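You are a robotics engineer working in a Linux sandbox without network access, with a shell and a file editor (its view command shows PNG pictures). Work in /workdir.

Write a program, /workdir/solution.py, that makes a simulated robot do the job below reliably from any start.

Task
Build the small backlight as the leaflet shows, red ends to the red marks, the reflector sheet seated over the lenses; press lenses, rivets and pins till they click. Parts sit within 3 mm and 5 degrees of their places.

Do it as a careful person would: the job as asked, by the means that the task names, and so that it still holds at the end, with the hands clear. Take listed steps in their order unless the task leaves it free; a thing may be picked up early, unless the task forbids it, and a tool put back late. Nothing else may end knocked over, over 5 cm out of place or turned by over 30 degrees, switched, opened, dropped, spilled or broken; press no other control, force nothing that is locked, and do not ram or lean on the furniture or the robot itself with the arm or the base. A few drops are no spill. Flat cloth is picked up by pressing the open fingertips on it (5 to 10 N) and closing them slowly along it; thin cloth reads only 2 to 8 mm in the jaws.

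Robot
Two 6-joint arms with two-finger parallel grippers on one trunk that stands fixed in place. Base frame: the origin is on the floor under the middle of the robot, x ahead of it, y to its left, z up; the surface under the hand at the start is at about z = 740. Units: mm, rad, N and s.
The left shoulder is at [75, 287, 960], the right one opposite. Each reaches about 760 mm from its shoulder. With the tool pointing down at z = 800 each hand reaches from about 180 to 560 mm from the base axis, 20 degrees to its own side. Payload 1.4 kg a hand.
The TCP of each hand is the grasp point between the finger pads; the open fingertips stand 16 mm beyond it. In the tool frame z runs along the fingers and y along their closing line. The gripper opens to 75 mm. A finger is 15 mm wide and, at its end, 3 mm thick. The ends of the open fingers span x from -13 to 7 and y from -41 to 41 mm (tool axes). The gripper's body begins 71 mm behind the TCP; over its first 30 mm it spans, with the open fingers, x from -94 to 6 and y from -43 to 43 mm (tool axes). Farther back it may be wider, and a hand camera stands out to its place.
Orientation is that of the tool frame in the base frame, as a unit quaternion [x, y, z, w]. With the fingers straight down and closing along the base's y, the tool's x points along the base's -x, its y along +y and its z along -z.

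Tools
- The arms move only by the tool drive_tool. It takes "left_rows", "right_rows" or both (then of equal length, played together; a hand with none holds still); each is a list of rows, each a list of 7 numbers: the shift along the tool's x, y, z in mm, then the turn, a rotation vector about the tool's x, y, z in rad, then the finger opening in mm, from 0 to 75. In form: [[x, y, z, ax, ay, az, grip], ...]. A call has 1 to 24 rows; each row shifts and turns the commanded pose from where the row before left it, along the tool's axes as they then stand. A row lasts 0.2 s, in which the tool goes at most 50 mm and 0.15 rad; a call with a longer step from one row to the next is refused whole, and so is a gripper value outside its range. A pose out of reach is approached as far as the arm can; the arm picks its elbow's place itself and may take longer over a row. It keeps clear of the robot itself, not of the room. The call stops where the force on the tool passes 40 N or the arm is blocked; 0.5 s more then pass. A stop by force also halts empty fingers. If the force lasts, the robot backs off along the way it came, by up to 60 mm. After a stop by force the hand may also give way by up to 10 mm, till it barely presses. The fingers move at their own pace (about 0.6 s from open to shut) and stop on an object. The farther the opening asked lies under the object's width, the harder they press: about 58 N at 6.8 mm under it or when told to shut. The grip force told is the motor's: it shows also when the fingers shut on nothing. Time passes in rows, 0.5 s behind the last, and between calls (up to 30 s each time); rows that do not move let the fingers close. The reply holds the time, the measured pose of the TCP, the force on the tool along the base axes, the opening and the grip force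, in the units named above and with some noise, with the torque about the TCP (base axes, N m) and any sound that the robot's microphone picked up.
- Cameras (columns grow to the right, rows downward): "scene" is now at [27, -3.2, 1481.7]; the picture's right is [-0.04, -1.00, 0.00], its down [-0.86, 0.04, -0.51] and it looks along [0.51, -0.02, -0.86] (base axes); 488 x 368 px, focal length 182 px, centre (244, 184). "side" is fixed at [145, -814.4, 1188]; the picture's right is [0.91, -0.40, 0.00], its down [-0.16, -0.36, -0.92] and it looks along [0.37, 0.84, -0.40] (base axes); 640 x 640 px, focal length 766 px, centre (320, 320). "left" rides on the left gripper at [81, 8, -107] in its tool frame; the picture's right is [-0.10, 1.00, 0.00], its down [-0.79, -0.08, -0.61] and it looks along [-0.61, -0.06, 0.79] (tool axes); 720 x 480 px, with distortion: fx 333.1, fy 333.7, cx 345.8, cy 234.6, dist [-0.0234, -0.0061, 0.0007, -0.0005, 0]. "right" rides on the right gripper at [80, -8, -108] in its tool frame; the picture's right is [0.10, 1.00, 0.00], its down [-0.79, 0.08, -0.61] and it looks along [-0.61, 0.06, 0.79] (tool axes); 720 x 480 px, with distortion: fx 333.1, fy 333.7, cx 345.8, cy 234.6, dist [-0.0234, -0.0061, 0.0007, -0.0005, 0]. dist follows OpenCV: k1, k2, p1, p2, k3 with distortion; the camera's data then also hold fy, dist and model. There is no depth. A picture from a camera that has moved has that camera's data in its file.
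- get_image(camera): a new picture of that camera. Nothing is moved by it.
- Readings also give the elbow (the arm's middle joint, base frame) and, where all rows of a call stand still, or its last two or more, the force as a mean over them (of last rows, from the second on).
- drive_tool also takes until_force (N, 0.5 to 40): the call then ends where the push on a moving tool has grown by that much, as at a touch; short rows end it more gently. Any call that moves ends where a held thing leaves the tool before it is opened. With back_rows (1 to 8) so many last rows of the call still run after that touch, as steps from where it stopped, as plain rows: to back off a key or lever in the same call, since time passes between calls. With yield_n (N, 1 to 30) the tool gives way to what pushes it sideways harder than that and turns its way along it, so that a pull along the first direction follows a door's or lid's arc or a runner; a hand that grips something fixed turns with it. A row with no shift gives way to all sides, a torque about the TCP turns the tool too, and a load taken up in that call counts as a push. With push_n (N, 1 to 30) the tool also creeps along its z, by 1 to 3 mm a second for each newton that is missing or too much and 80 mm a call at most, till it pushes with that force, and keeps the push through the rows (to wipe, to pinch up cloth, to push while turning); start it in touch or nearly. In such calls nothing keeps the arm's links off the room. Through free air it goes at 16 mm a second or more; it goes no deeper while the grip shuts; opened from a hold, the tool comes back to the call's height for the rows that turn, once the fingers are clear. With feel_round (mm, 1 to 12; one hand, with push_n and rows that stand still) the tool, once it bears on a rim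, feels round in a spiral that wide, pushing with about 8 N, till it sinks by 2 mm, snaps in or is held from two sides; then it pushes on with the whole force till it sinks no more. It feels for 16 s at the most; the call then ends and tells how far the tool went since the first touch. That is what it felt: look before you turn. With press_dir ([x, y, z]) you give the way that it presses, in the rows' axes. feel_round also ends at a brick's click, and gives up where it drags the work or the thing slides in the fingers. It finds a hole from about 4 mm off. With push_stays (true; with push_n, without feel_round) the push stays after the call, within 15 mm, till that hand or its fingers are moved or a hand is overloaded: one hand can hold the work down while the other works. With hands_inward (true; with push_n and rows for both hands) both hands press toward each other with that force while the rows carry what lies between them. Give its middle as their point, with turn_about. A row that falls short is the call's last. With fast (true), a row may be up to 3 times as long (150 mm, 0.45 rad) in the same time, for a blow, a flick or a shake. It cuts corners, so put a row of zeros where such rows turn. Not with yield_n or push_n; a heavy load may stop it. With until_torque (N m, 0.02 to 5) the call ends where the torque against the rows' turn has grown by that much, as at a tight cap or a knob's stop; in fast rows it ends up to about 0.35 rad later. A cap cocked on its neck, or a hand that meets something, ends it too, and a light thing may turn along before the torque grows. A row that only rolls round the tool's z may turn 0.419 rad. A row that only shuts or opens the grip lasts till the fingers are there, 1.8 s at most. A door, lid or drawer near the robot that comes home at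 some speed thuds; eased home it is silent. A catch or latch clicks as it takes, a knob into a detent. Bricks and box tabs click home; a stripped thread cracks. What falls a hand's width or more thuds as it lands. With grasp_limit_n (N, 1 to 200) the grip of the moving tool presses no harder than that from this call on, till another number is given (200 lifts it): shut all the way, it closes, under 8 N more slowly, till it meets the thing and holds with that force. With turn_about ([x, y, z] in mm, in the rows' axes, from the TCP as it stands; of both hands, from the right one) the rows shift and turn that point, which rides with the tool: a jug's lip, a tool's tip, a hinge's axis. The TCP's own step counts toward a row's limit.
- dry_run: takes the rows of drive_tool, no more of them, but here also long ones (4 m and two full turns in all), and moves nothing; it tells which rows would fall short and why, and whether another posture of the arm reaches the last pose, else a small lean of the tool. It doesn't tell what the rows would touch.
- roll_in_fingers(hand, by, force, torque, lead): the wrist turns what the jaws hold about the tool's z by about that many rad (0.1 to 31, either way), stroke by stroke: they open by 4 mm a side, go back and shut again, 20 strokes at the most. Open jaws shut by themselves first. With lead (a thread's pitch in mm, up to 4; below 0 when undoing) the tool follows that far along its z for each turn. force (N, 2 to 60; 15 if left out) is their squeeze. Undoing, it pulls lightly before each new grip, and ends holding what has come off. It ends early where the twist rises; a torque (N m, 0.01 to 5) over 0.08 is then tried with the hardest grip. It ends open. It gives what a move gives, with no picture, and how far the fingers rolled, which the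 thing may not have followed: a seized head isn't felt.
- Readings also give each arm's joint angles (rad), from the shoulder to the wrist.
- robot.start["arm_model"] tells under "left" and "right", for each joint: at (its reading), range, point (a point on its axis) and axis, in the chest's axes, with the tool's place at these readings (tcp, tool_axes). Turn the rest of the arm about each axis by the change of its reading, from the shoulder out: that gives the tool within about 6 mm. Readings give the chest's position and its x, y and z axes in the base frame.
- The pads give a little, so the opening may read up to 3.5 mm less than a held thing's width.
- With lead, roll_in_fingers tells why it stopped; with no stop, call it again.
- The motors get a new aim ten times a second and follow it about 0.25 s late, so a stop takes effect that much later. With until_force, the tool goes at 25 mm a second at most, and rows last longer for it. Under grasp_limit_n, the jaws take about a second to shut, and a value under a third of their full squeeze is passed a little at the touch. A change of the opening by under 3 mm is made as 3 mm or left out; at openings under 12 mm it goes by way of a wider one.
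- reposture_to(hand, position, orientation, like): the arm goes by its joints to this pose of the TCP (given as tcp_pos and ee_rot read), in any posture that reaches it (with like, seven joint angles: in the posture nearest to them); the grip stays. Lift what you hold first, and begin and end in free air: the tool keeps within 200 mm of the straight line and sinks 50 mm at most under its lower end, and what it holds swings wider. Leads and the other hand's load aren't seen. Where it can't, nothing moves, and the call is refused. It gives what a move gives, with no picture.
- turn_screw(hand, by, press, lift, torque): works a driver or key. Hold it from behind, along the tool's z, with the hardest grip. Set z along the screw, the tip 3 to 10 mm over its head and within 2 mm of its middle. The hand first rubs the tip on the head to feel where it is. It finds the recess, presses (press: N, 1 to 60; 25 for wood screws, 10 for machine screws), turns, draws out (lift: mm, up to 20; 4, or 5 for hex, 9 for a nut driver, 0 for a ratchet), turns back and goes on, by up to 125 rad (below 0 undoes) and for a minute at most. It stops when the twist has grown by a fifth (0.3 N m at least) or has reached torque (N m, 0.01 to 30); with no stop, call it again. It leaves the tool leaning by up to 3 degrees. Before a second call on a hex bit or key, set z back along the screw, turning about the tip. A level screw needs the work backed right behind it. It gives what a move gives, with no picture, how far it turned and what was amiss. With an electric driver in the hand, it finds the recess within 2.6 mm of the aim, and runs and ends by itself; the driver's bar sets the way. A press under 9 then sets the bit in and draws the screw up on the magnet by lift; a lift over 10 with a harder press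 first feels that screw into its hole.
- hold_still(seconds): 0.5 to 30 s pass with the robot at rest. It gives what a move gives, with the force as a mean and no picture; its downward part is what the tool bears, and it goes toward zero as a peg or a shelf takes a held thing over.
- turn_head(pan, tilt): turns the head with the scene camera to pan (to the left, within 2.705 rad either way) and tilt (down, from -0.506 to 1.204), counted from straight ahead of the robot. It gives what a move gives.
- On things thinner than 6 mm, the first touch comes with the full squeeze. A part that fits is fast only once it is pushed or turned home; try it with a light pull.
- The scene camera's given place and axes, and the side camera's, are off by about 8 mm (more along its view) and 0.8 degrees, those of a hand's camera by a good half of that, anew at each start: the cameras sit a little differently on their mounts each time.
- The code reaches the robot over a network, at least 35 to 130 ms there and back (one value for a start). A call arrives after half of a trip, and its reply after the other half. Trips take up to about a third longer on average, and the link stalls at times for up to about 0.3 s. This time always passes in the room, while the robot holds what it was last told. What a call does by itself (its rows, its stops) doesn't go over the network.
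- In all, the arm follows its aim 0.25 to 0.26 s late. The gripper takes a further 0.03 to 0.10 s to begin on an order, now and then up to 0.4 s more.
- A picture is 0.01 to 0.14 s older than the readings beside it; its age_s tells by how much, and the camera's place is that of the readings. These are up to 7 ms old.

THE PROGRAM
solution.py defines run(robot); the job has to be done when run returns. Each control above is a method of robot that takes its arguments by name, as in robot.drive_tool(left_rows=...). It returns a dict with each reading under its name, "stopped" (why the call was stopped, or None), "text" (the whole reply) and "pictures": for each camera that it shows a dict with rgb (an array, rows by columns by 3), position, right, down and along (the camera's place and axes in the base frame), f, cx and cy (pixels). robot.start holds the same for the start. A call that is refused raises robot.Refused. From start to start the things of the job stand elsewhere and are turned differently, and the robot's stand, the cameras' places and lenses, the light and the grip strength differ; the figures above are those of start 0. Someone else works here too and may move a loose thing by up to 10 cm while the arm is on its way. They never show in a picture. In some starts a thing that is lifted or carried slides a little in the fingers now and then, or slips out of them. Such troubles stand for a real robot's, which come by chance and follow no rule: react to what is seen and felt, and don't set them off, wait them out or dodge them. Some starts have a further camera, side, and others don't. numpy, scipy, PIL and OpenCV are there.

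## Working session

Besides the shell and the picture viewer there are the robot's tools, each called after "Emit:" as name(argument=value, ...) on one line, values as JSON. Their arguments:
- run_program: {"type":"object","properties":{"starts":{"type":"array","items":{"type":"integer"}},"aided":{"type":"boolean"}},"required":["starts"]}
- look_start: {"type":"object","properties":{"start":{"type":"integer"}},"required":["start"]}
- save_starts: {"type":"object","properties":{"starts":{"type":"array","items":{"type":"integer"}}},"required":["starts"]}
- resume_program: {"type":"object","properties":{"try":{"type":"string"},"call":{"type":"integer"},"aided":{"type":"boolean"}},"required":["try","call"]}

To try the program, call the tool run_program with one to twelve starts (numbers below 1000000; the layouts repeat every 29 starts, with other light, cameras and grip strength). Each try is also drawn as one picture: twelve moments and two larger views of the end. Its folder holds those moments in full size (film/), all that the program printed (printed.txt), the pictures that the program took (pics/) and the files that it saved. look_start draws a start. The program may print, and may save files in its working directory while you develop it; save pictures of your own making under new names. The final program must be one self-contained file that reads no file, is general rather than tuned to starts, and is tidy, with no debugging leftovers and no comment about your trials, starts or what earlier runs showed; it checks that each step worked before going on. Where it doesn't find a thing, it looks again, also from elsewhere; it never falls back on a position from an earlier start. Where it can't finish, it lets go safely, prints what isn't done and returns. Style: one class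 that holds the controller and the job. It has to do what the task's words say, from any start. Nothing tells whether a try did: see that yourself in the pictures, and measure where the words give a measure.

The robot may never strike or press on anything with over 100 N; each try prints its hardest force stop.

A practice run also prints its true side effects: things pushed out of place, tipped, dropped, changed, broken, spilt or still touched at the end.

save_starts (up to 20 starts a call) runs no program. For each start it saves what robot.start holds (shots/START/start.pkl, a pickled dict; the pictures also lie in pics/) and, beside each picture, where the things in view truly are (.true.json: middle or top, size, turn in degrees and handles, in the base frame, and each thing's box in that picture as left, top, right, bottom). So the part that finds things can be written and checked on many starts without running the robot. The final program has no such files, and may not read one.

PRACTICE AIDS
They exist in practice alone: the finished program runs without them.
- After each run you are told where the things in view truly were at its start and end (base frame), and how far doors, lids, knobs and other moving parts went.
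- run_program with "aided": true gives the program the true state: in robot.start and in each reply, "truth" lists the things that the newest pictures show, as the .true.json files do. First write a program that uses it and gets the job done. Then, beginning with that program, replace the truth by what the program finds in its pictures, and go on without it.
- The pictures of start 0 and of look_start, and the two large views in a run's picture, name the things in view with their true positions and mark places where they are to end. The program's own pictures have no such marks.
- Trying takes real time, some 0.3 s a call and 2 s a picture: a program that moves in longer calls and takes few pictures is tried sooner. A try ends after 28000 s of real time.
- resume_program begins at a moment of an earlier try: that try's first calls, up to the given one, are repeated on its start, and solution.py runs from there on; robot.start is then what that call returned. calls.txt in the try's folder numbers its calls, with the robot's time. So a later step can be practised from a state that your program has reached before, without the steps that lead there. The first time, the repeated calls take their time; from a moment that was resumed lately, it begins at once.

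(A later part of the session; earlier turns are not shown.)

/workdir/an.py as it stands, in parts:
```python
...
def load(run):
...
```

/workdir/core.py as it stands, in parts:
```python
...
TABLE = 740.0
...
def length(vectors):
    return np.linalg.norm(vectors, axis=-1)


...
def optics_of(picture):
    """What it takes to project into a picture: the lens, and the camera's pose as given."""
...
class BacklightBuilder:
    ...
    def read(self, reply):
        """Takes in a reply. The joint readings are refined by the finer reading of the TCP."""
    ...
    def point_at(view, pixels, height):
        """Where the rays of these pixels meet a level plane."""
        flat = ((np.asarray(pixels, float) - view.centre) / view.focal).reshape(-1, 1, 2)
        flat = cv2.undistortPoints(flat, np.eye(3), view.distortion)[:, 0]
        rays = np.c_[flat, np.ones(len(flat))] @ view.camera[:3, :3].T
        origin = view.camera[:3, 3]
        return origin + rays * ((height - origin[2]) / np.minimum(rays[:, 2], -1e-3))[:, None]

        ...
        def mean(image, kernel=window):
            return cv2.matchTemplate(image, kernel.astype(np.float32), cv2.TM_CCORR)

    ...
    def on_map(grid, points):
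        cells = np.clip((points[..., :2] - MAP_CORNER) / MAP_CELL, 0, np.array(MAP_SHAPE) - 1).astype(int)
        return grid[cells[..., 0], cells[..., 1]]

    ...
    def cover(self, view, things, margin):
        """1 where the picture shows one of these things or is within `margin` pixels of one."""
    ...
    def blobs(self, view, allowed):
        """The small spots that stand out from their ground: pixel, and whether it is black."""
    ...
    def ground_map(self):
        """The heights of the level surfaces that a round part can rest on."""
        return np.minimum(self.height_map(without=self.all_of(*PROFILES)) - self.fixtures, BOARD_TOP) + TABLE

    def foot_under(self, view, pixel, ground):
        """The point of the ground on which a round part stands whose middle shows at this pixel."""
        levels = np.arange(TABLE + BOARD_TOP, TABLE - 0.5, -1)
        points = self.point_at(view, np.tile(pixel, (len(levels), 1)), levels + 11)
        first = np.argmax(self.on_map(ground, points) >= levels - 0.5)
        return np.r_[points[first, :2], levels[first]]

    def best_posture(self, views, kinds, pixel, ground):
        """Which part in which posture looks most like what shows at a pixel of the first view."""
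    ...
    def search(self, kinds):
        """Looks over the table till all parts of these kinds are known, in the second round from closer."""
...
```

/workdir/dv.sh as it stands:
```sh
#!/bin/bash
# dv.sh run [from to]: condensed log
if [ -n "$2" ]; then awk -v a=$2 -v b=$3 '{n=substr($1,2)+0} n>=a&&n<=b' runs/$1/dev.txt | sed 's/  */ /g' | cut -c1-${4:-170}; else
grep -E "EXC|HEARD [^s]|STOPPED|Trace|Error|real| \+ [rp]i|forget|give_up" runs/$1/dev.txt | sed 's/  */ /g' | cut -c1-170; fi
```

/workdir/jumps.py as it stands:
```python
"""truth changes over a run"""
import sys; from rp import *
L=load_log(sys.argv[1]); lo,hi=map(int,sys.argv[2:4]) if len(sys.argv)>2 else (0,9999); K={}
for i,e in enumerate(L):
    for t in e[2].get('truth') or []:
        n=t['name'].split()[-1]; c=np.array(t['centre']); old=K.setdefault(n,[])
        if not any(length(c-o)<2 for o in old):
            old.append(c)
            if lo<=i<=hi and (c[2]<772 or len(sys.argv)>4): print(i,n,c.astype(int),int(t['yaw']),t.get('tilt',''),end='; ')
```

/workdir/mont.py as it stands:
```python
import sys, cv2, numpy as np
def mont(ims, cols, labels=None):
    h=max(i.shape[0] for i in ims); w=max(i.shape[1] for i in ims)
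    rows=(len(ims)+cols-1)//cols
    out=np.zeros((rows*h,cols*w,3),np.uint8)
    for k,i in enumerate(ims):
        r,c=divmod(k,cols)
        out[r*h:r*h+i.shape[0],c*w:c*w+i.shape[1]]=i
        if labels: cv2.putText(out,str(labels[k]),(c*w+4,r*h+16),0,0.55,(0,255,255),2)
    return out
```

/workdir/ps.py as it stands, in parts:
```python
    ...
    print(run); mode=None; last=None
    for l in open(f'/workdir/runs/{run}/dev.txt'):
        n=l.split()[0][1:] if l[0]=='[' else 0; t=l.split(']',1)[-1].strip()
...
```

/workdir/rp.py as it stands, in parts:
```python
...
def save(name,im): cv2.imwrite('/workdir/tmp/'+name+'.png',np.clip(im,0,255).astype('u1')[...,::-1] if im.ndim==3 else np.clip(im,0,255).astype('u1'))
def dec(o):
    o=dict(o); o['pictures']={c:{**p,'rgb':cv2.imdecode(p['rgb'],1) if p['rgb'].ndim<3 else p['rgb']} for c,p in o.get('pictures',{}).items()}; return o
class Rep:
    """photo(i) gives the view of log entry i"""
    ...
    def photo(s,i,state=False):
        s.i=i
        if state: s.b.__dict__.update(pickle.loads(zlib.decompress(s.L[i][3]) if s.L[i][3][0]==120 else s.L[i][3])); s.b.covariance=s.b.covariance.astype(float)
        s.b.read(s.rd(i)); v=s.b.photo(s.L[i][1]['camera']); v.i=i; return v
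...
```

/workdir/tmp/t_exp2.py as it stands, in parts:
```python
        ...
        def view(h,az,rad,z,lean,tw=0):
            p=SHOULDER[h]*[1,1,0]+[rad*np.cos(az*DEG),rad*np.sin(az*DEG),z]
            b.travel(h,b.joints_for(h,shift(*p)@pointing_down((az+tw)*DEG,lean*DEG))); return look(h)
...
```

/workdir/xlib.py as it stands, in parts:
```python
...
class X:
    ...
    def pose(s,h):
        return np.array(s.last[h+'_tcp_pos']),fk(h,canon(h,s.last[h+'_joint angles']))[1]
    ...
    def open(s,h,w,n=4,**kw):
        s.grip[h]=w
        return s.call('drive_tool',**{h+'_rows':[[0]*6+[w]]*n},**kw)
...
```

Emit:
run_program(starts=[4,22], aided=true)

```text
start 4: the program ran to its end; ended at 400 s after 168 calls; force stops 0; side effects: none; picture: runs/016_start4/film.png
truly, at the start (base frame, mm): small backlight pan middle [500.0, 187.0, 759.0], turned -90.0 degrees; short backlight strip middle [514.0, -78.0, 765.0], turned 1.0 degrees; short backlight strip middle [515.0, -128.0, 765.0], turned 1.0 degrees; small reflector sheet middle [508.0, 552.0, 753.0], turned -4.0 degrees; clip-on lens middle [370.0, -187.0, 765.0], turned -89.0 degrees; clip-on lens middle [412.0, -187.0, 765.0], turned -89.0 degrees; clip-on lens middle [454.0, -186.0, 765.0], turned -89.0 degrees; clip-on lens middle [496.0, -185.0, 765.0], turned -89.0 degrees; clip-on lens middle [371.0, -237.0, 765.0], turned -89.0 degrees; clip-on lens middle [413.0, -237.0, 765.0], turned -89.0 degrees; clip-on lens middle [455.0, -236.0, 765.0], turned -89.0 degrees; clip-on lens middle [497.0, -235.0, 765.0], turned -89.0 degrees; push rivet middle [352.0, -8.0, 749.0], turned 53.0 degrees; push rivet middle [464.0, -296.0, 749.0], turned -23.0 degrees; push rivet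 middle [767.0, -123.0, 749.0], turned -1.0 degrees; push rivet middle [432.0, -30.0, 749.0], turned -83.0 degrees
truly, at the end (base frame, mm): small backlight pan middle [500.0, 187.0, 759.0], turned -90.0 degrees; short backlight strip middle [514.0, -78.0, 765.0], turned 1.0 degrees; short backlight strip middle [515.0, -128.0, 765.0], turned 1.0 degrees; small reflector sheet middle [508.0, 552.0, 753.0], turned -4.0 degrees; clip-on lens middle [370.0, -187.0, 765.0], turned -89.0 degrees; clip-on lens middle [412.0, -187.0, 765.0], turned -89.0 degrees; clip-on lens middle [454.0, -186.0, 765.0], turned -89.0 degrees; clip-on lens middle [496.0, -185.0, 765.0], turned -89.0 degrees; clip-on lens middle [371.0, -237.0, 765.0], turned -89.0 degrees; clip-on lens middle [413.0, -237.0, 765.0], turned -89.0 degrees; clip-on lens middle [455.0, -236.0, 765.0], turned -89.0 degrees; clip-on lens middle [497.0, -235.0, 765.0], turned -89.0 degrees; push rivet middle [352.0, -8.0, 749.0], turned 53.0 degrees; push rivet middle [464.0, -296.0, 749.0], turned -23.0 degrees; push rivet middle [783.0, -121.0, 747.0], turned -116.0 degrees; push rivet middle [432.0, -30.0, 749.0], turned -83.0 degrees
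Traceback (most recent call last):
  File "solution.py", line 1718, in run
    c=b.next_carry(part,seat); P=b.pose_of(part); b.pick(c)
                                                  ~~~~~~^^^
  File "solution.py", line 1685, in g
    try: return f(b,*a,**k)
                ~^^^^^^^^^^
  File "solution.py", line 1409, in pick
    self.approach(hand, part, lambda: tool(30), 15 if pinch else 35)
    ~~~~~~~~~~~~~^^^^^^^^^^^^^^^^^^^^^^^^^^^^^^^^^^^^^^^^^^^^^^^^^^^
  File "solution.py", line 1393, in approach
    raise Setback(f"the {target.kind} is not where it was")
RuntimeError: the rivet is not where it was

start 22: the program ran to its end; ended at 134 s after 60 calls; force stops 0; side effects: none; picture: runs/016_start22/film.png
truly, at the start (base frame, mm): small backlight pan middle [522.0, 158.0, 759.0], turned -84.0 degrees; short backlight strip middle [505.0, -123.0, 765.0], turned 0.0 degrees; short backlight strip middle [505.0, -173.0, 765.0], turned 0.0 degrees; small reflector sheet middle [580.0, 540.0, 753.0], turned 20.0 degrees; clip-on lens middle [360.0, -230.0, 765.0], turned -90.0 degrees; clip-on lens middle [402.0, -230.0, 765.0], turned -90.0 degrees; clip-on lens middle [444.0, -230.0, 765.0], turned -90.0 degrees; clip-on lens middle [486.0, -230.0, 765.0], turned -90.0 degrees; clip-on lens middle [360.0, -280.0, 765.0], turned -90.0 degrees; clip-on lens middle [402.0, -280.0, 765.0], turned -90.0 degrees; clip-on lens middle [444.0, -280.0, 765.0], turned -90.0 degrees; clip-on lens middle [486.0, -280.0, 765.0], turned -90.0 degrees; push rivet middle [351.0, 18.0, 749.0], turned -30.0 degrees; push rivet middle [315.0, -172.0, 749.0], turned 100.0 degrees; push rivet middle [471.0, -428.0, 749.0], turned 49.0 degrees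; push rivet middle [715.0, -166.0, 747.0], turned -131.0 degrees
truly, at the end (base frame, mm): small backlight pan middle [522.0, 158.0, 759.0], turned -84.0 degrees; short backlight strip middle [505.0, -123.0, 765.0], turned 0.0 degrees; short backlight strip middle [505.0, -173.0, 765.0], turned 0.0 degrees; small reflector sheet middle [580.0, 540.0, 753.0], turned 20.0 degrees; clip-on lens middle [360.0, -230.0, 765.0], turned -90.0 degrees; clip-on lens middle [402.0, -230.0, 765.0], turned -90.0 degrees; clip-on lens middle [444.0, -230.0, 765.0], turned -90.0 degrees; clip-on lens middle [486.0, -230.0, 765.0], turned -90.0 degrees; clip-on lens middle [360.0, -280.0, 765.0], turned -90.0 degrees; clip-on lens middle [402.0, -280.0, 765.0], turned -90.0 degrees; clip-on lens middle [444.0, -280.0, 765.0], turned -90.0 degrees; clip-on lens middle [486.0, -280.0, 765.0], turned -90.0 degrees; push rivet middle [351.0, 18.0, 749.0], turned -30.0 degrees; push rivet middle [315.0, -172.0, 749.0], turned 100.0 degrees; push rivet middle [471.0, -428.0, 749.0], turned 49.0 degrees; push rivet middle [715.0, -166.0, 747.0], turned -131.0 degrees
Traceback (most recent call last):
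  File "solution.py", line 1722, in run
    if not part.hand: b.pick(b.next_carry(part,seat))
                             ~~~~~~~~~~~~^^^^^^^^^^^
  File "solution.py", line 1054, in next_carry
    raise Setback(f"no hand can bring a {part.kind} to its place")
RuntimeError: no hand can bring a rivet to its place
```

```bash
cd /workdir; ./dv.sh 016_start4 55 170 150 | grep -v "^.*mv.*w 2[0-9]" ; python3 jumps.py 016_start4; grep " + \(pin\|rivet\)" runs/016_start22/dev.txt
```

```text
[57 122s] look left pin#28:76/0.26/d1.1 pin#28:76/0.22/d1.1 pan#9:7/0.09/d0.8 sheet#10:22/0.08/d0.6 rivet#24:54/0.19/d0.2
[59 126s] look left pan#9:9/0.13/d0.6 sheet#10:11/0.07/d0.3 pin#26:61/0.21/d0.3
[61 134s] look left sheet#10:22/0.08/d0.7
[63 137s] look left sheet#10:15/0.09/d1.9
[66 146s] look right board#11:5/0.08/d0.6 strip#12:3/0.11/d0.1 pin#26:62/0.24/d0.4 pin#28:64/0.25/d1.1
[69 156s] look left pan#9:7/0.13/d0.6
[72 164s] look right board#11:7/0.12/d1.3 strip#12:3/0.07/d0.2 strip#13:4/0.07/d0.0 lens#14:50/0.56/d0.0 lens#15:52/0.67/d0.1 lens#16:56/0.44/d0.0 len
[74 168s] look right strip#12:5/0.25/d0.5 rivet#25:66/0.44/d0.5 pin#26:60/0.32/d0.4
[76 173s] look right lens#14:47/0.30/d0.5 lens#15:49/0.36/d0.2 lens#16:45/0.16/d0.0 lens#17:43/0.15/d0.1 rivet#24:46/0.25/d0.1
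[79 181s] look left sheet#10:4/0.10/d0.9
[81 188s] look left pan#9:9/0.22/d0.9 sheet#10:22/0.07/d0.3 pin#26:42/0.26/d0.2
[84 195s] look right board#11:4/0.09/d0.9 lens#14:47/0.23/d0.3 lens#15:47/0.49/d0.1 lens#16:60/0.37/d0.0 lens#17:55/0.40/d0.1 lens#19:60/0.57/d0.0 len
[86 200s] look right board#11:7/0.06/d0.6 strip#12:8/0.18/d0.1 strip#13:7/0.10/d0.0 rivet#25:68/0.35/d0.2 rivet#27:47/0.31/d1.1
[89 210s] look left pan#9:6/0.13/d0.2 lens#14:45/0.23/d0.3 lens#15:45/0.16/d0.3 lens#16:45/0.10/d0.0 lens#17:40/0.14/d0.1 lens#18:42/0.29/d0.1 lens#19
[92 220s] look right pan#9:3/0.07/d1.4 pin#26:66/0.20/d0.0 rivet#27:73/0.42/d0.4
[95 232s] look left pan#9:4/0.15/d0.4 sheet#10:13/0.09/d0.4
[98 248s] look right board#11:8/0.07/d1.0 lens#21:71/0.28/d0.2
[101 255s] look left pan#9:8/0.17/d0.6 sheet#10:11/0.05/d0.1
[104 263s] look right lens#15:47/0.34/d0.3 lens#18:46/0.15/d0.1 pin#22:64/0.24/d0.1 rivet#23:54/0.32/d0.1
[107 270s] look left sheet#10:26/0.12/d0.9
[109 273s] look left sheet#10:15/0.11/d0.6
[112 281s] look right strip#12:7/0.16/d0.3 strip#13:7/0.13/d0.1 lens#20:72/0.34/d0.2 rivet#24:57/0.15/d0.1 pin#26:59/0.27/d0.2
[115 291s] look left sheet#10:18/0.06/d1.1
[117 298s] look left sheet#10:13/0.21/d0.2
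[119 306s] look left pan#9:6/0.11/d0.3 sheet#10:12/0.08/d0.5
[122 314s] look right board#11:3/0.05/d0.3 pin#26:46/0.21/d0.1 rivet#27:62/0.39/d0.3 pin#28:71/0.35/d0.1
[125 322s] look left sheet#10:14/0.13/d0.6
[128 329s] look right board#11:8/0.07/d0.5 strip#12:3/0.04/d0.0 strip#13:3/0.07/d0.0 lens#14:48/0.34/d0.1 lens#16:60/0.27/d0.0 lens#17:58/0.19/d0.0 le
[130 333s] look right strip#12:6/0.29/d1.5 rivet#25:80/0.36/d0.2 pin#26:69/0.29/d0.3
[133 343s] look left pan#9:10/0.16/d0.3 sheet#10:12/0.11/d0.5 rivet#24:70/0.24/d0.2 pin#26:52/0.28/d0.1
[135 346s] look left pan#9:7/0.11/d1.7 sheet#10:18/0.10/d0.2
[137 350s] look left 
[140 357s] look right board#11:7/0.06/d0.2 lens#18:61/0.27/d0.3 lens#19:56/0.21/d0.1 lens#20:54/0.21/d0.0 lens#21:54/0.10/d0.0 rivet#23:69/0.22/d0.1
[140 357s] pick right rivet#27[ 766.9 -122.8 740. ]y-3t0 cost21.7 lean61 -> [361. 203. 740.]
[142 362s] look right ('rivet', True) pin#26:60/0.31/d0.9 rivet#27:78/0.47/d0.4
[144 365s] look right ('rivet', True) rivet#27:70/0.58/d0.8
[150 372s] grip (0, 50) 13.2 [ 771.2 -120.9 753.4]
[151 374s] mv [ 771.2 -120.9 793.4] miss [-3. -0.9 -6.6] F [ 5.5 1.38 -2.44] w 13.2
[151 374s] deliver right rivet#27[ 765.4 -124.5 774.5]y-3t1 cost21.7 lean61 -> [ 767. -123. 740.]
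[153 376s] look right pin#26:67/0.22/d1.2
[153 376s] load w 13.2 [0. 0. 0. 0. 0. 0.]
[154 378s] mv [ 769.5 -120.2 757.3] miss [ 0. -0.1 1.9] F [-6.95 -1.61 1.47] w 13.2
[155 380s] mv [ 769.5 -120.2 752.8] miss [-0.9 -0.5 -0.2] F [-6.31 -1.62 2.52] w 13.2
[156 380s] mv [ 769.5 -120.2 750.8] miss [ 1.6 -0.4 1.6] F [-9.7 -2.9 2.8] w 13.2
[156 380s] let_go right [ 766.9 -122.8 740. ] None
[157 382s] grip (24,) 24.2 [ 771.6 -121.2 752.9]
[158 383s] inspect board#11[ 515.6 -160.1 740. ]y1t0 ['right']
[160 386s] look right ('board', True) strip#12:6/0.15/d0.6 strip#13:5/0.12/d0.1 pin#26:62/0.25/d0.1 pin#28:60/0.26/d0.2 board#11:8/0.09/d0.2
[160 386s] pick right rivet#27[ 766.9 -122.8 740. ]y-3t0 cost21.8 lean61 -> [361. 203. 740.]
[162 392s] look right ('rivet', False) pin#26:67/0.23/d1.0
[162 392s] inspect rivet#27[ 766.9 -122.8 740. ]y-3t0 ['right']
[164 395s] look right ('rivet', False) pin#26:62/0.35/d2.3 pin#28:78/0.36/d0.5
[166 398s] look right ('rivet', False) pin#26:47/0.49/d1.1
[168 400s] look right ('rivet', False) pin#26:87/0.28/d1.2 pin#28:68/0.26/d0.9
[168 400s] EXC RuntimeError('the rivet is not where it was')
[168 400s] Traceback (most recent call last):
[168 400s] real 540 cpu 107
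0 pan [500 187 759] -90 0; 0 strip [514 -78 765] 1 0; 0 strip [ 515 -128  765] 1 0; 0 sheet [508 552 753] -4 0; 0 lens [ 370 -187  765] -89 0; 0 lens [ 412 -187  765] -89 0; 0 lens [ 454 -186  765] -89 0; 0 lens [ 496 -185  765] -89 0; 0 lens [ 371 -237  765] -89 0; 0 lens [ 413 -237  765] -89 0; 0 lens [ 455 -236  765] -89 0; 0 lens [ 497 -235  765] -89 0; 0 rivet [352  -8 749] 53 0; 0 rivet [ 464 -296  749] -23 0; 0 rivet [ 767 -123  749] -1 0; 0 rivet [432 -30 749] -83 0; 150 rivet [ 769 -124  749] 0 13; 154 rivet [ 768 -124  755] 0 13; 157 rivet [ 783 -121  747] -116 90; [32 70s]    + pin#22[ 363.2 -347.1  740. ]y0t0
[36 78s]    + rivet#23[ 471.  -427.5  740. ]y0t0
[40 86s]    + pin#24[378.4 -69.1 740. ]y0t0
[45 100s]    + rivet#25[350.7  17.8 740. ]y0t0
[50 115s]    + rivet#26[ 315.6 -171.5  740. ]y0t0
[54 123s]    + pin#27[580.6 -81.6 740. ]y0t0
[60 133s]    + rivet#28[ 706.6 -162.4  747. ]y-30t90
[60 133s]    + pin#29[ 742.2 -125.9  740. ]y0t0
```

```bash
cd /workdir && python3 sh.py 016_start4 144 153 -c 290,160,440,260 && cp tmp/m.png tmp/m1.png && python3 - <<'E'
import cv2,numpy as np
a=cv2.imread('/workdir/tmp/m1.png'); s=cv2.imread('/workdir/shots/4/pics/000_scene.png')
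import glob
f=sorted(glob.glob('/workdir/runs/016_start4/pics/*scene.png'))
s=cv2.imread(f[0]); s=cv2.resize(s[100:260,60:420],None,fx=4,fy=4,interpolation=cv2.INTER_CUBIC)
cv2.imwrite('/workdir/tmp/m.png',np.vstack([a,s]))
E
grep " + \(pin\|rivet\)\|examine" runs/016_start4/dev.txt
```

```text
[28 62s]   examine [ 463.4 -295.9  753.5]
[32 70s]    + pin#22[ 396.7 -309.9  740. ]y0t0
[32 70s]    + rivet#23[ 464.3 -296.1  740. ]y0t0
[32 70s]   examine [352.5  -8.6 753.5]
[36 78s]    + rivet#24[352.8  -8.2 740. ]y0t0
[36 78s]   examine [435.2 -26.4 748.3]
[40 88s]    + rivet#25[433.  -29.9 740. ]y0t0
[40 88s]   examine [654.4 -21.4 747. ]
[44 96s]    + pin#26[647.1 -28.  740. ]y0t0
[46 101s]   examine [ 774.7 -121.1  747. ]
[50 107s]    + rivet#27[ 765.9 -122.6  740. ]y0t0
[50 107s]   examine [ 788.  -325.1  753.5]
[54 113s]    + pin#28[ 785.5 -322.8  740. ]y0t0
```

View /workdir/tmp/m.png

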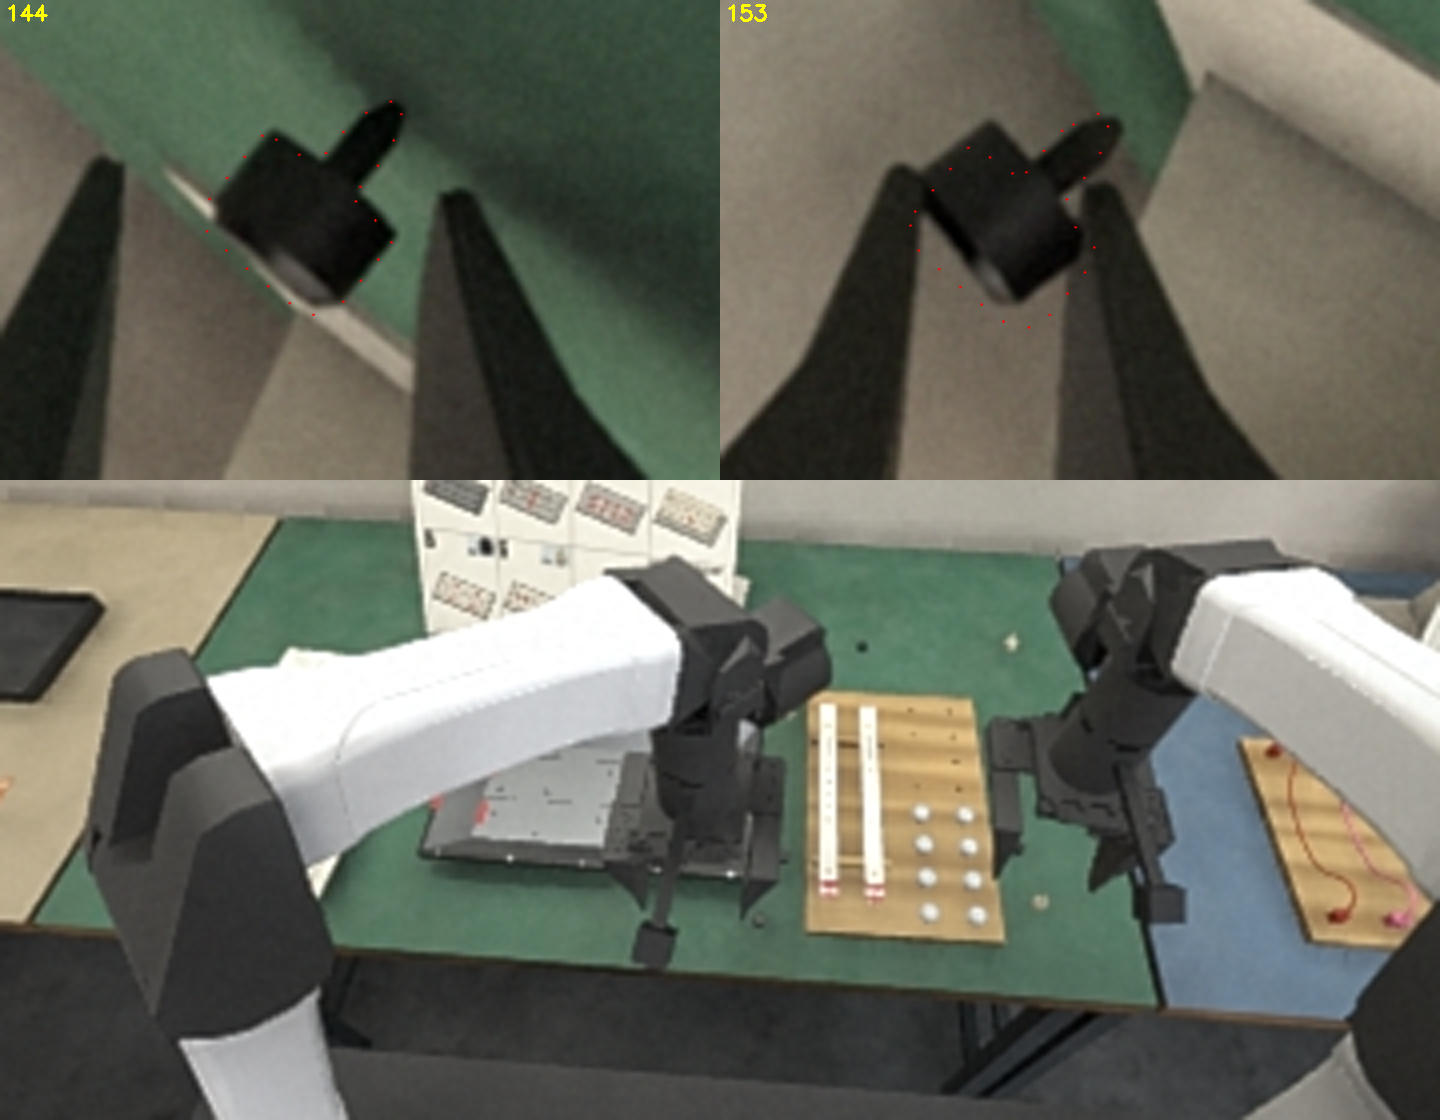

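```bash
cd /workdir && python3 - <<'E'
import cv2,numpy as np,glob
f=sorted(glob.glob('/workdir/runs/016_start4/pics/*scene.png')); print(f)
s=cv2.imread(f[1]); s=cv2.resize(s[95:235,50:370],None,fx=4.5,fy=4.5,interpolation=cv2.INTER_CUBIC)
t=cv2.imread('/workdir/shots/4/pics/000_side.png')
if t is not None: t=cv2.resize(t[200:520],None,fx=2.25,fy=2.25); s=np.vstack([s,t])
cv2.imwrite('/workdir/tmp/m.png',s)
E
```

```text
['/workdir/runs/016_start4/pics/000_scene.png', '/workdir/runs/016_start4/pics/004_scene.png']
```

View /workdir/tmp/m.png

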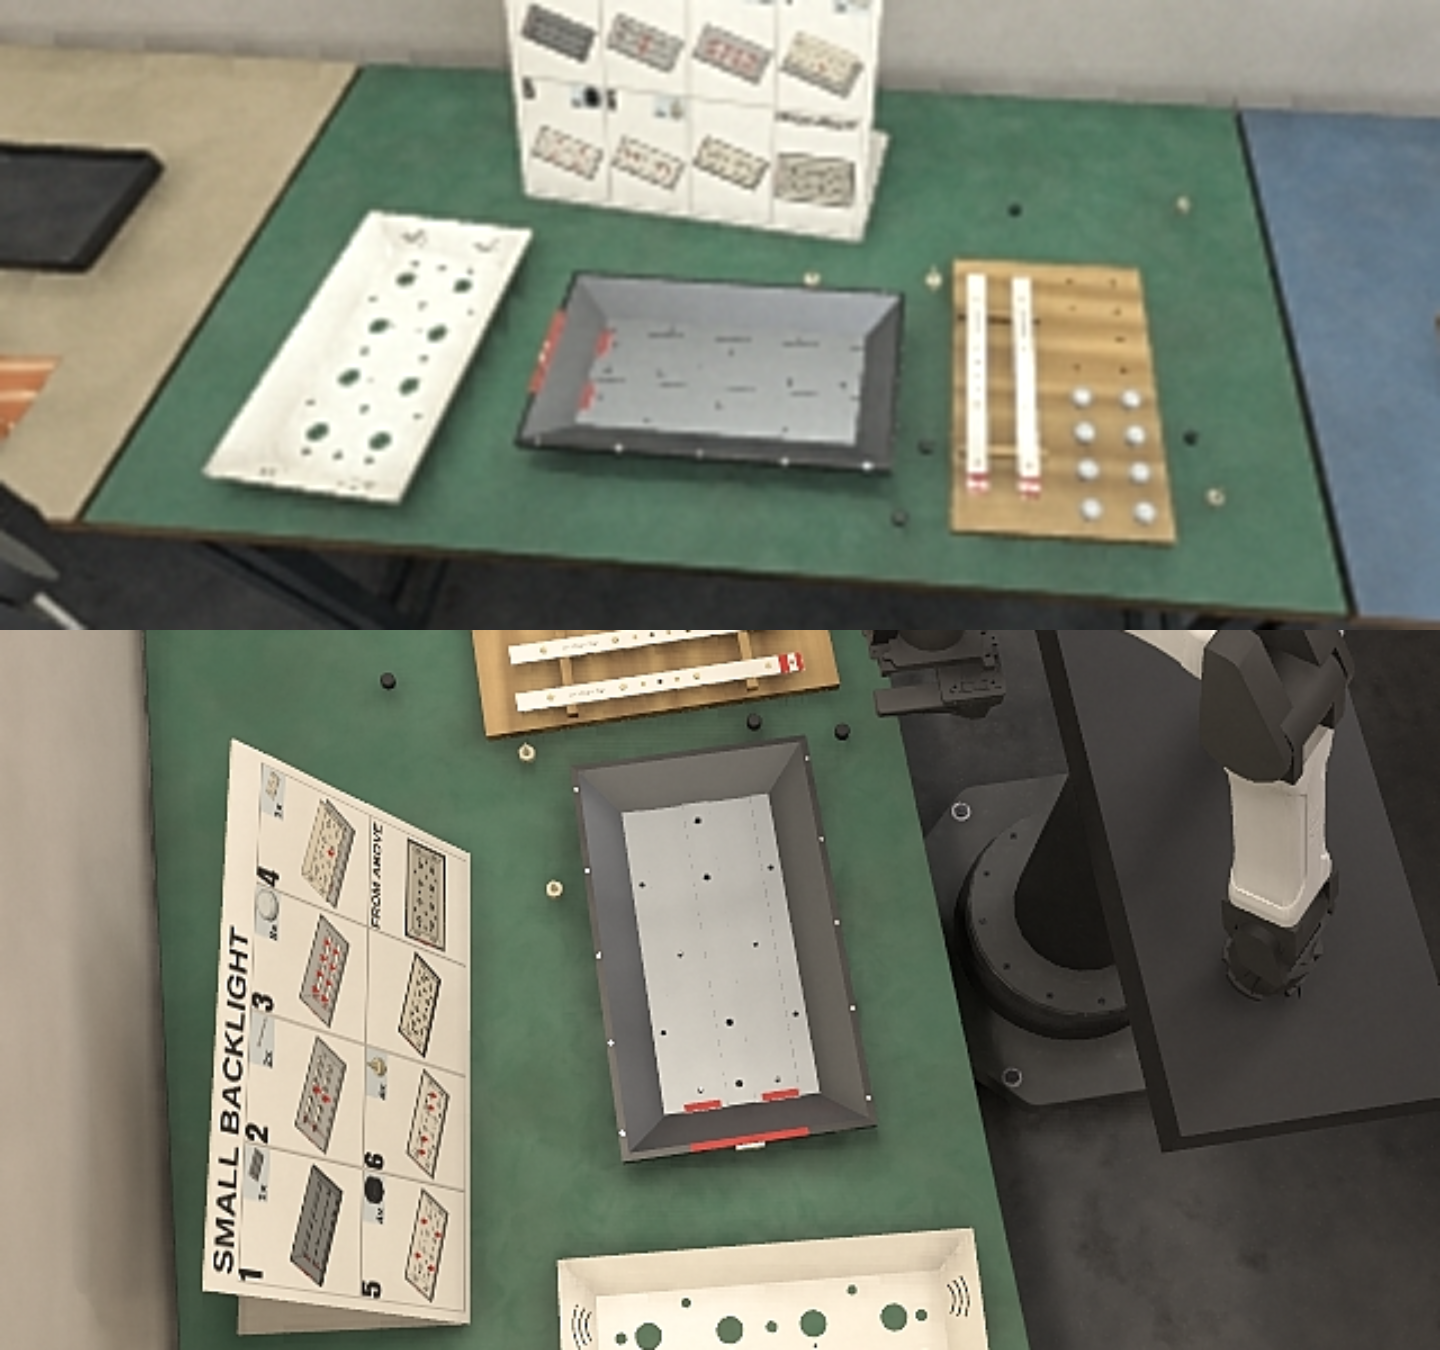

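```bash
cd /workdir && cat miss.py; python3 miss.py 016_start4 638 103 20 140 m
```

```text
"""miss.py run x y [lo hi]: all views in which a table point shows"""
import sys; from rp import *
R=Rep(sys.argv[1]); b=R.b; p=np.array([float(sys.argv[2]),float(sys.argv[3]),752]); lo,hi=map(int,sys.argv[4:6]); ims=[]
for i in R.pics:
    if not lo<=i<=hi: continue
    v=R.photo(i,True); c=b.project(v,p).astype(int); H=32
    if not(0<c[0]<720 and 0<c[1]<480) or not v.free[c[1],c[0]]: continue
    im=cv2.resize(np.pad(v.rgb,((H,H),(H,H),(0,0)))[c[1]:c[1]+2*H,c[0]:c[0]+2*H].astype('u1'),None,fx=3,fy=3,interpolation=cv2.INTER_CUBIC); cv2.putText(im,str(i),(2,14),0,.5,(255,255,0),2); ims.append(im)
    s=v.camera[:3,3]-p
    plain = tuple(MARKS) if b.setbacks else ("board",)
    allowed = 1 - b.cover(v, [t for t in b.things if t.kind not in plain], 1)
    B=[(px,k) for px,k in b.blobs(v,allowed) if length(px-c)<12]
    print(i,c,'d',length(s).round(),'el',(s[2]/length(s)).round(2),'allowed',allowed[c[1],c[0]],'table',b.on_map(b.table,p),[(k,b.best_posture([v],['rivet' if k else 'pin'],px,b.ground_map()).merit.round(2)) for px,k in B])
save(sys.argv[6],mont(ims[:16],8))
20 [333 358] d 426.0 el 0.37 allowed 0.0 table True []
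24 [530 313] d 405.0 el 0.3 allowed 0.0 table True []
26 [117 152] d 285.0 el 0.34 allowed 0.0 table True []
28 [516 278] d 649.0 el 0.45 allowed 0.0 table True []
36 [ 68 293] d 410.0 el 0.46 allowed 0.0 table True []
40 [196 301] d 378.0 el 0.46 allowed 0.0 table True []
42 [564 147] d 227.0 el 0.42 allowed 0.0 table True []
44 [431 204] d 308.0 el 0.31 allowed 1.0 table True [(np.True_, np.float64(0.36)), (np.False_, np.float64(0.52))]
46 [562 195] d 499.0 el 0.54 allowed 1.0 table True [(np.False_, np.float64(0.47))]
50 [686 174] d 362.0 el 0.27 allowed 1.0 table True [(np.True_, np.float64(0.28)), (np.True_, np.float64(0.34)), (np.False_, np.float64(0.53))]
57 [210 286] d 599.0 el 0.52 allowed 0.0 table True []
59 [164 169] d 439.0 el 0.67 allowed 1.0 table True [(np.False_, np.float64(0.4))]
66 [555 162] d 448.0 el 0.56 allowed 1.0 table True [(np.False_, np.float64(0.42))]
69 [594 206] d 537.0 el 0.58 allowed 0.0 table True []
72 [577 251] d 616.0 el 0.48 allowed 0.0 table True []
74 [328 138] d 348.0 el 0.32 allowed 1.0 table True [(np.False_, np.float64(0.52))]
76 [561 306] d 735.0 el 0.42 allowed 0.0 table True []
81 [132 226] d 548.0 el 0.54 allowed 0.0 table True []
92 [374 188] d 333.0 el 0.43 allowed 1.0 table True [(np.True_, np.float64(0.43)), (np.False_, np.float64(0.43))]
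95 [17 58] d 296.0 el 0.67 allowed 1.0 table True []
98 [612 252] d 569.0 el 0.29 allowed 1.0 table True [(np.False_, np.float64(0.33))]
101 [ 29 237] d 473.0 el 0.49 allowed 0.0 table True []
112 [208 297] d 475.0 el 0.48 allowed 0.0 table True []
128 [354 339] d 536.0 el 0.43 allowed 0.0 table True []
130 [328 138] d 326.0 el 0.31 allowed 1.0 table True [(np.False_, np.float64(0.56))]
133 [196 337] d 515.0 el 0.46 allowed 0.0 table True []
140 [612 292] d 622.0 el 0.32 allowed 0.0 table True [(np.False_, np.float64(0.42))]
```

View /workdir/tmp/m.png

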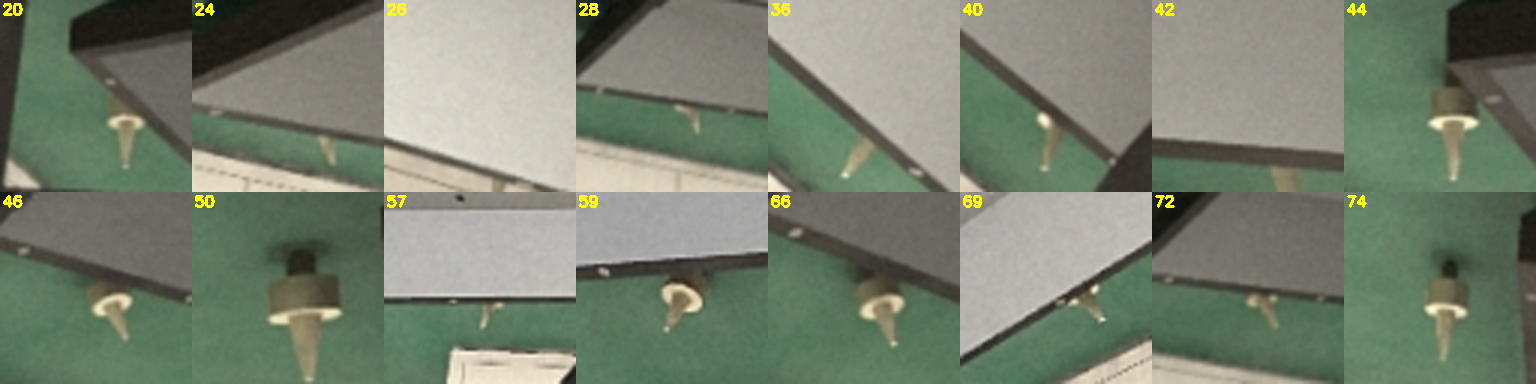

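```bash
cd /workdir && cat > tmp/a2.py <<'E'
import sys,re; sys.path.insert(0,'/workdir')
from rp import *
def edges(view,sc):
    shade = cv2.GaussianBlur(np.log(view.rgb + 25), (0, 0), 0.9)
    across, down = (cv2.Sobel(shade, -1, *order, scale=1 / 8) for order in ((1, 0), (0, 1)))
    tensor = np.dstack([(across * across - down * down).sum(2), 2 * (across * down).sum(2)])
    size = length(tensor) + 1e-9
    return tensor * (view.free * np.tanh(np.sqrt(size) / sc) / size)[..., None]
out=[]
for run in sys.argv[2:]:
    R=Rep(run); b=R.b
    txt=open(f'runs/{run}/dev.txt').read()
    m=re.search(r'\[(\d+) \d+s\] *pick',txt); end=int(m[1]) if m else 999
    beg=int(re.search(r'\[(\d+) \d+s\] *search',txt)[1])
    parts=[('pin',np.array(list(map(float,m.split()[:2])))) for m in re.findall(r'\+ pin#\d+\[([^\]]*)\]',txt)]
    if run=='016_start4': parts.append(('pin',np.array([638,103.])))
    parts+=[('rivet',np.array(t['centre'][:2])) for e in R.L[:end] for t in e[2].get('truth') or [] if 'rivet' in t['name']]
    for i in [i for i in R.pics if beg<i<=end][:26]:
        v=R.photo(i,True)
        allowed=1-b.cover(v,[t for t in b.things if t.kind not in('board','rivet','pin')],1); g=b.ground_map()
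        E=[edges(v,s) for s in (.12,.07,.04)]
        for px,black in b.blobs(v,allowed):
            foot=b.foot_under(v,px,g); s=v.camera[:3,3]-foot
            if s[2]<.25*length(s) or length(s)>560: continue
            kind='rivet' if black else 'pin'; ms=[];up=[]
            for e in E:
                v.edges=e; f=b.best_posture([v],[kind],px,g); ms.append(f.merit); up.append(f.pose[2,2]>.9)
            d=min((length(f.middle[:2]-p),k) for k,p in parts)
            lab=0 if d[0]>30 else 1 if d[1]==kind else 2
            out.append((run,i,kind,lab,length(s),s[2]/length(s),*ms,*up,*px))
pickle.dump(out,open(sys.argv[1],'wb'))
E
(python3 tmp/a2.py tmp/o1.pkl 013_start0 013_start5 014_start16 014_start7 &  sleep 2; python3 tmp/a2.py tmp/o2.pkl 015_start36 015_start45 016_start4 016_start22; wait) ; python3 - <<'E'
import pickle,numpy as np
np.set_printoptions(precision=2,suppress=True)
o=pickle.load(open('/workdir/tmp/o1.pkl','rb'))+pickle.load(open('/workdir/tmp/o2.pkl','rb'))
for kind in('rivet','pin'):
  for lab in (1,0,2):
    a=np.array([r[4:12] for r in o if r[2]==kind and r[3]==lab],float)
    if not len(a): continue
    print(kind,lab,len(a))
    for k in range(3): print('   ',np.percentile(a[:,2+k],[0,5,20,50,80,95,100]),a[:,5+k].mean().round(2))
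E
```

```text
rivet 1 286
    [0.31 0.68 0.82 0.88 0.93 0.98 1.01] 0.76
    [0.36 0.73 0.86 0.92 0.97 1.02 1.03] 0.76
    [0.38 0.77 0.88 0.93 0.97 1.03 1.04] 0.77
rivet 0 238
    [0.13 0.18 0.22 0.3  0.37 0.44 0.5 ] 0.18
    [0.14 0.21 0.25 0.34 0.41 0.48 0.56] 0.14
    [0.15 0.23 0.28 0.37 0.45 0.51 0.63] 0.12
rivet 2 36
    [0.26 0.3  0.31 0.36 0.4  0.45 0.56] 0.14
    [0.31 0.35 0.39 0.44 0.49 0.53 0.63] 0.03
    [0.35 0.4  0.46 0.51 0.55 0.64 0.67] 0.06
pin 1 225
    [0.22 0.47 0.57 0.73 0.92 0.99 1.03] 0.89
    [0.25 0.54 0.64 0.77 0.95 1.   1.04] 0.88
    [0.31 0.59 0.68 0.79 0.96 1.   1.04] 0.88
pin 0 2105
    [0.07 0.26 0.32 0.38 0.44 0.49 0.83] 0.12
    [0.08 0.29 0.36 0.43 0.49 0.55 0.91] 0.12
    [0.09 0.31 0.39 0.47 0.53 0.6  0.93] 0.13
```

```bash
cd /workdir && cat > tmp/a3.py <<'E'
import sys,re; sys.path.insert(0,'/workdir')
from rp import *
o=pickle.load(open('/workdir/tmp/o1.pkl','rb'))+pickle.load(open('/workdir/tmp/o2.pkl','rb'))
for lab in(1,0):
    a=np.array([r[4:12] for r in o if r[2]=='pin' and r[3]==lab and r[4]<300],float); print(lab,len(a))
    for k in range(3): print('   ',np.percentile(a[:,2+k],[0,5,20,50,80,95,99,100]))
lo=sorted([r for r in o if r[2]=='pin' and r[3]==1 and r[4]<330],key=lambda r:r[7])[:16]
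hi=sorted([r for r in o if r[2]=='pin' and r[3]==0],key=lambda r:-r[7])[:96:4]
Rs={};ims=[]
for r in lo+hi:
    if r[0] not in Rs: Rs[r[0]]=Rep(r[0])
    v=Rs[r[0]].photo(r[1],True); c=np.array(r[-2:]).astype(int); H=28
    im=cv2.resize(np.pad(v.rgb,((H,H),(H,H),(0,0)))[c[1]:c[1]+2*H,c[0]:c[0]+2*H].astype('u1'),None,fx=3,fy=3,interpolation=cv2.INTER_CUBIC); cv2.putText(im,f'{r[0][9:]}/{r[1]} {r[7]:.2f} {int(r[10])}',(2,14),0,.5,(255,0,255),2); ims.append(im)
save('m',mont(ims,8))
E
python3 tmp/a3.py
```

```text
1 102
    [0.22 0.52 0.64 0.86 0.97 0.99 1.03 1.03]
    [0.25 0.61 0.7  0.9  0.99 1.01 1.04 1.04]
    [0.31 0.66 0.73 0.91 0.99 1.01 1.04 1.04]
0 118
    [0.07 0.23 0.29 0.34 0.39 0.42 0.49 0.52]
    [0.08 0.28 0.34 0.4  0.45 0.51 0.54 0.55]
    [0.09 0.33 0.38 0.44 0.5  0.56 0.59 0.64]
```

View /workdir/tmp/m.png

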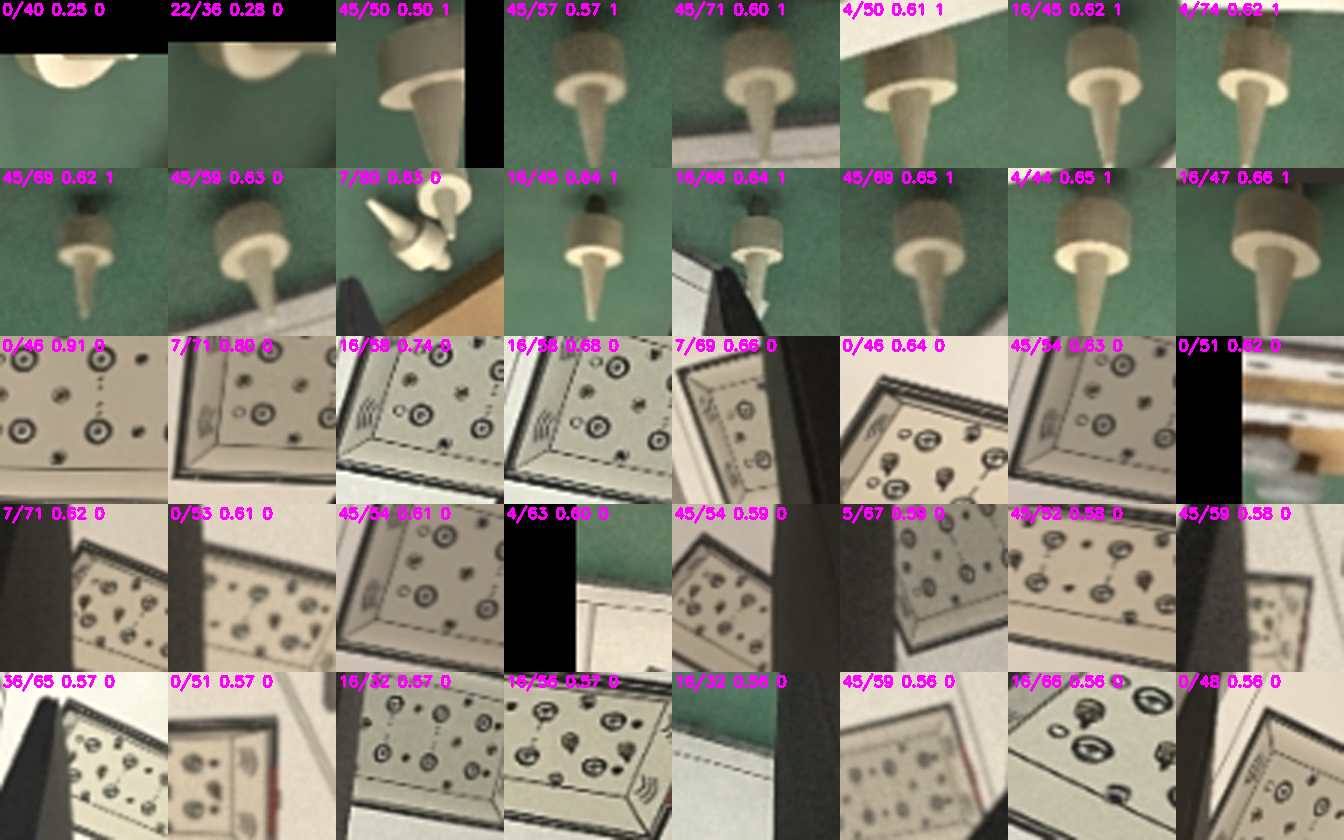

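```bash
cd /workdir && python3 - <<'E'
s=open('tmp/a2.py').read()
s=s.replace("    across, down","    sc,w=sc; shade=np.dstack([shade,w*(shade[...,1]-shade[...,0])])\n    across, down").replace("(.12,.07,.04)","((.07,0),(.12,2),(.12,3.5))")
s=s.replace("if s[2]<.25*length(s) or length(s)>560: continue","if s[2]<.25*length(s) or length(s)>560 or b.on_map(b.fixtures,foot)>TABLE: continue")
open('tmp/a2.py','w').write(s)
E
cat > tmp/a4.py <<'E'
import pickle,numpy as np
np.set_printoptions(precision=2,suppress=True)
o=pickle.load(open('/workdir/tmp/o1.pkl','rb'))+pickle.load(open('/workdir/tmp/o2.pkl','rb'))
for kind in('rivet','pin'):
  for lab in (1,0,2):
    a=np.array([r[4:12] for r in o if r[2]==kind and r[3]==lab],float)
    if not len(a): continue
    print(kind,lab,len(a))
    for k in range(3): print('   ',np.percentile(a[:,2+k],[0,5,20,50,80,95,99,100]),a[:,5+k].mean().round(2))
E
(python3 tmp/a2.py tmp/o1.pkl 013_start0 013_start5 014_start16 014_start7 &  sleep 2; python3 tmp/a2.py tmp/o2.pkl 015_start36 015_start45 016_start4 016_start22; wait); python3 tmp/a4.py
cat > tmp/a5.py <<'E'
import sys,re; sys.path.insert(0,'/workdir')
from rp import *
ims=[]
for run in '013_start0 013_start5 014_start16 014_start7 015_start36 015_start45 016_start4 016_start22'.split():
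    R=Rep(run); b=R.b
    txt=open(f'runs/{run}/dev.txt').read()
    beg=int(re.search(r'\[(\d+) \d+s\] *search',txt)[1])
    R.photo([i for i in R.pics if i>beg][0],True)
    i=[i for i,e in enumerate(R.L) if e[0]=='get_image' and e[1]['camera']=='scene'][0]
    v=optics_of(dec(R.L[i][2])['pictures']['scene']); v.camera=b.head_error@v.camera; v.free=np.ones(v.rgb.shape[:2],np.float32)
    parts=[(k,np.array(list(map(float,m.split()[:2])))) for k,m in re.findall(r'\+ (pin|rivet)#\d+\[([^\]]*)\]',txt)][:8]
    allowed=1-b.cover(v,[t for t in b.things if t.kind not in('board',)],0); s=''
    im=cv2.resize(v.rgb[80:240,60:400].astype('u1'),None,fx=2,fy=2,interpolation=cv2.INTER_CUBIC)
    for px,black in b.blobs(v,allowed):
        p=b.point_at(v,px,TABLE+12)[0]
        if b.on_map(b.fixtures,p)>TABLE: continue
        d=min((length(p[:2]-q),k) for k,q in parts); s+=f' {"r" if black else "p"}{d[1][0]}{d[0]:.0f}'
        cv2.circle(im,tuple(((px-[60,80])*2).astype(int)),9,(255,0,0) if black else (255,0,255))
    print(run,len(parts),s); ims.append(im)
save('m',mont(ims,2))
E
python3 tmp/a5.py
```

```text
rivet 1 286
    [0.36 0.73 0.86 0.92 0.97 1.02 1.03 1.03] 0.76
    [0.35 0.73 0.85 0.9  0.94 0.99 1.   1.01] 0.75
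    [0.42 0.75 0.87 0.92 0.96 1.   1.01 1.01] 0.76
rivet 0 156
    [0.14 0.2  0.23 0.29 0.37 0.44 0.53 0.56] 0.19
    [0.15 0.17 0.21 0.25 0.33 0.38 0.45 0.52] 0.22
    [0.16 0.18 0.22 0.26 0.34 0.39 0.47 0.52] 0.23
rivet 2 40
    [0.31 0.33 0.39 0.43 0.48 0.53 0.59 0.63] 0.08
    [0.24 0.27 0.32 0.37 0.44 0.55 0.68 0.71] 0.12
    [0.26 0.28 0.33 0.41 0.5  0.61 0.78 0.79] 0.12
pin 1 226
    [0.25 0.53 0.63 0.77 0.95 1.   1.03 1.04] 0.88
    [0.22 0.55 0.67 0.77 0.93 0.99 1.02 1.03] 0.89
    [0.22 0.61 0.74 0.83 0.96 1.   1.03 1.04] 0.88
pin 0 292
    [0.2  0.3  0.35 0.41 0.48 0.56 0.81 0.91] 0.12
    [0.18 0.27 0.31 0.37 0.42 0.51 0.7  0.83] 0.12
    [0.18 0.28 0.32 0.38 0.44 0.52 0.7  0.83] 0.12
013_start0 8  rr146 pp3 rp15 pr564 pr71 pr680 pp52 pp10 pp56 pp90 pp14 pr292 pp12 pr76 pr43 pr264 rp259 rp291 rr349
013_start5 8  rp105 rp138 rp643 rp677 pr75 pr117 rp390 pp2 rr6 pr57 pr109 pr71 pp79 pp121 rr97 rr84 rr75 pp12 pp170 rr10 rr72 pp125 rr97 rr119 pp5 rr142 rr164 rr178 pp13 pp275 rr200 pr68 rr252 rr281 rr312 rr349 rp354 rp676
014_start16 7  pp77 pp77 pp125 pp9 pp75 pp124 rp409 rp374 rp276 rp262 pp10 pp11 pp11 pp85 pp469 pp106 pp289 rp608 rp619 rp657
014_start7 7  rp132 pp6 pp614 pp16 pp4 rr125 rp640 rr113 rp327 rp279 rp123 pp9 rp118 rp131 pr327 rp157 rp194 pr140 pr333 rp235 rp280 rp288 rp329 rr337
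015_start36 8  rp572 rp128 rp566 pp8 pp642 pp13 pp5 rr107 rr115 rp109 pp8 rp122 rr600 rp139 pr142 rp156 rp205 pr140 pr324 rr612 rr213 rr217 rr232 rr249 rr647 rr270 rr278 rr671
015_start45 8  pp2 rr2 rr15 rp148 rr6 pp6 pp6 pp8 pp597 pp80 pp31 rr136 pp457 pp283 rr181 rr223 rp656
016_start4 7  rr160 rr182 pr790 pr479 pp71 pp13 pr119 pr86 pr65 pp54 pp90 pp86 pp141 pp7 pp85 pp40 pp125 pp115 pp13 rp845
016_start22 8  rr4 rr20 pp4 pp7 rr433 rr30 pp9 rp331 pp285 pp235 pp200 pp82 pp426 pr785 pp9 pp645 rr396 rp875
```

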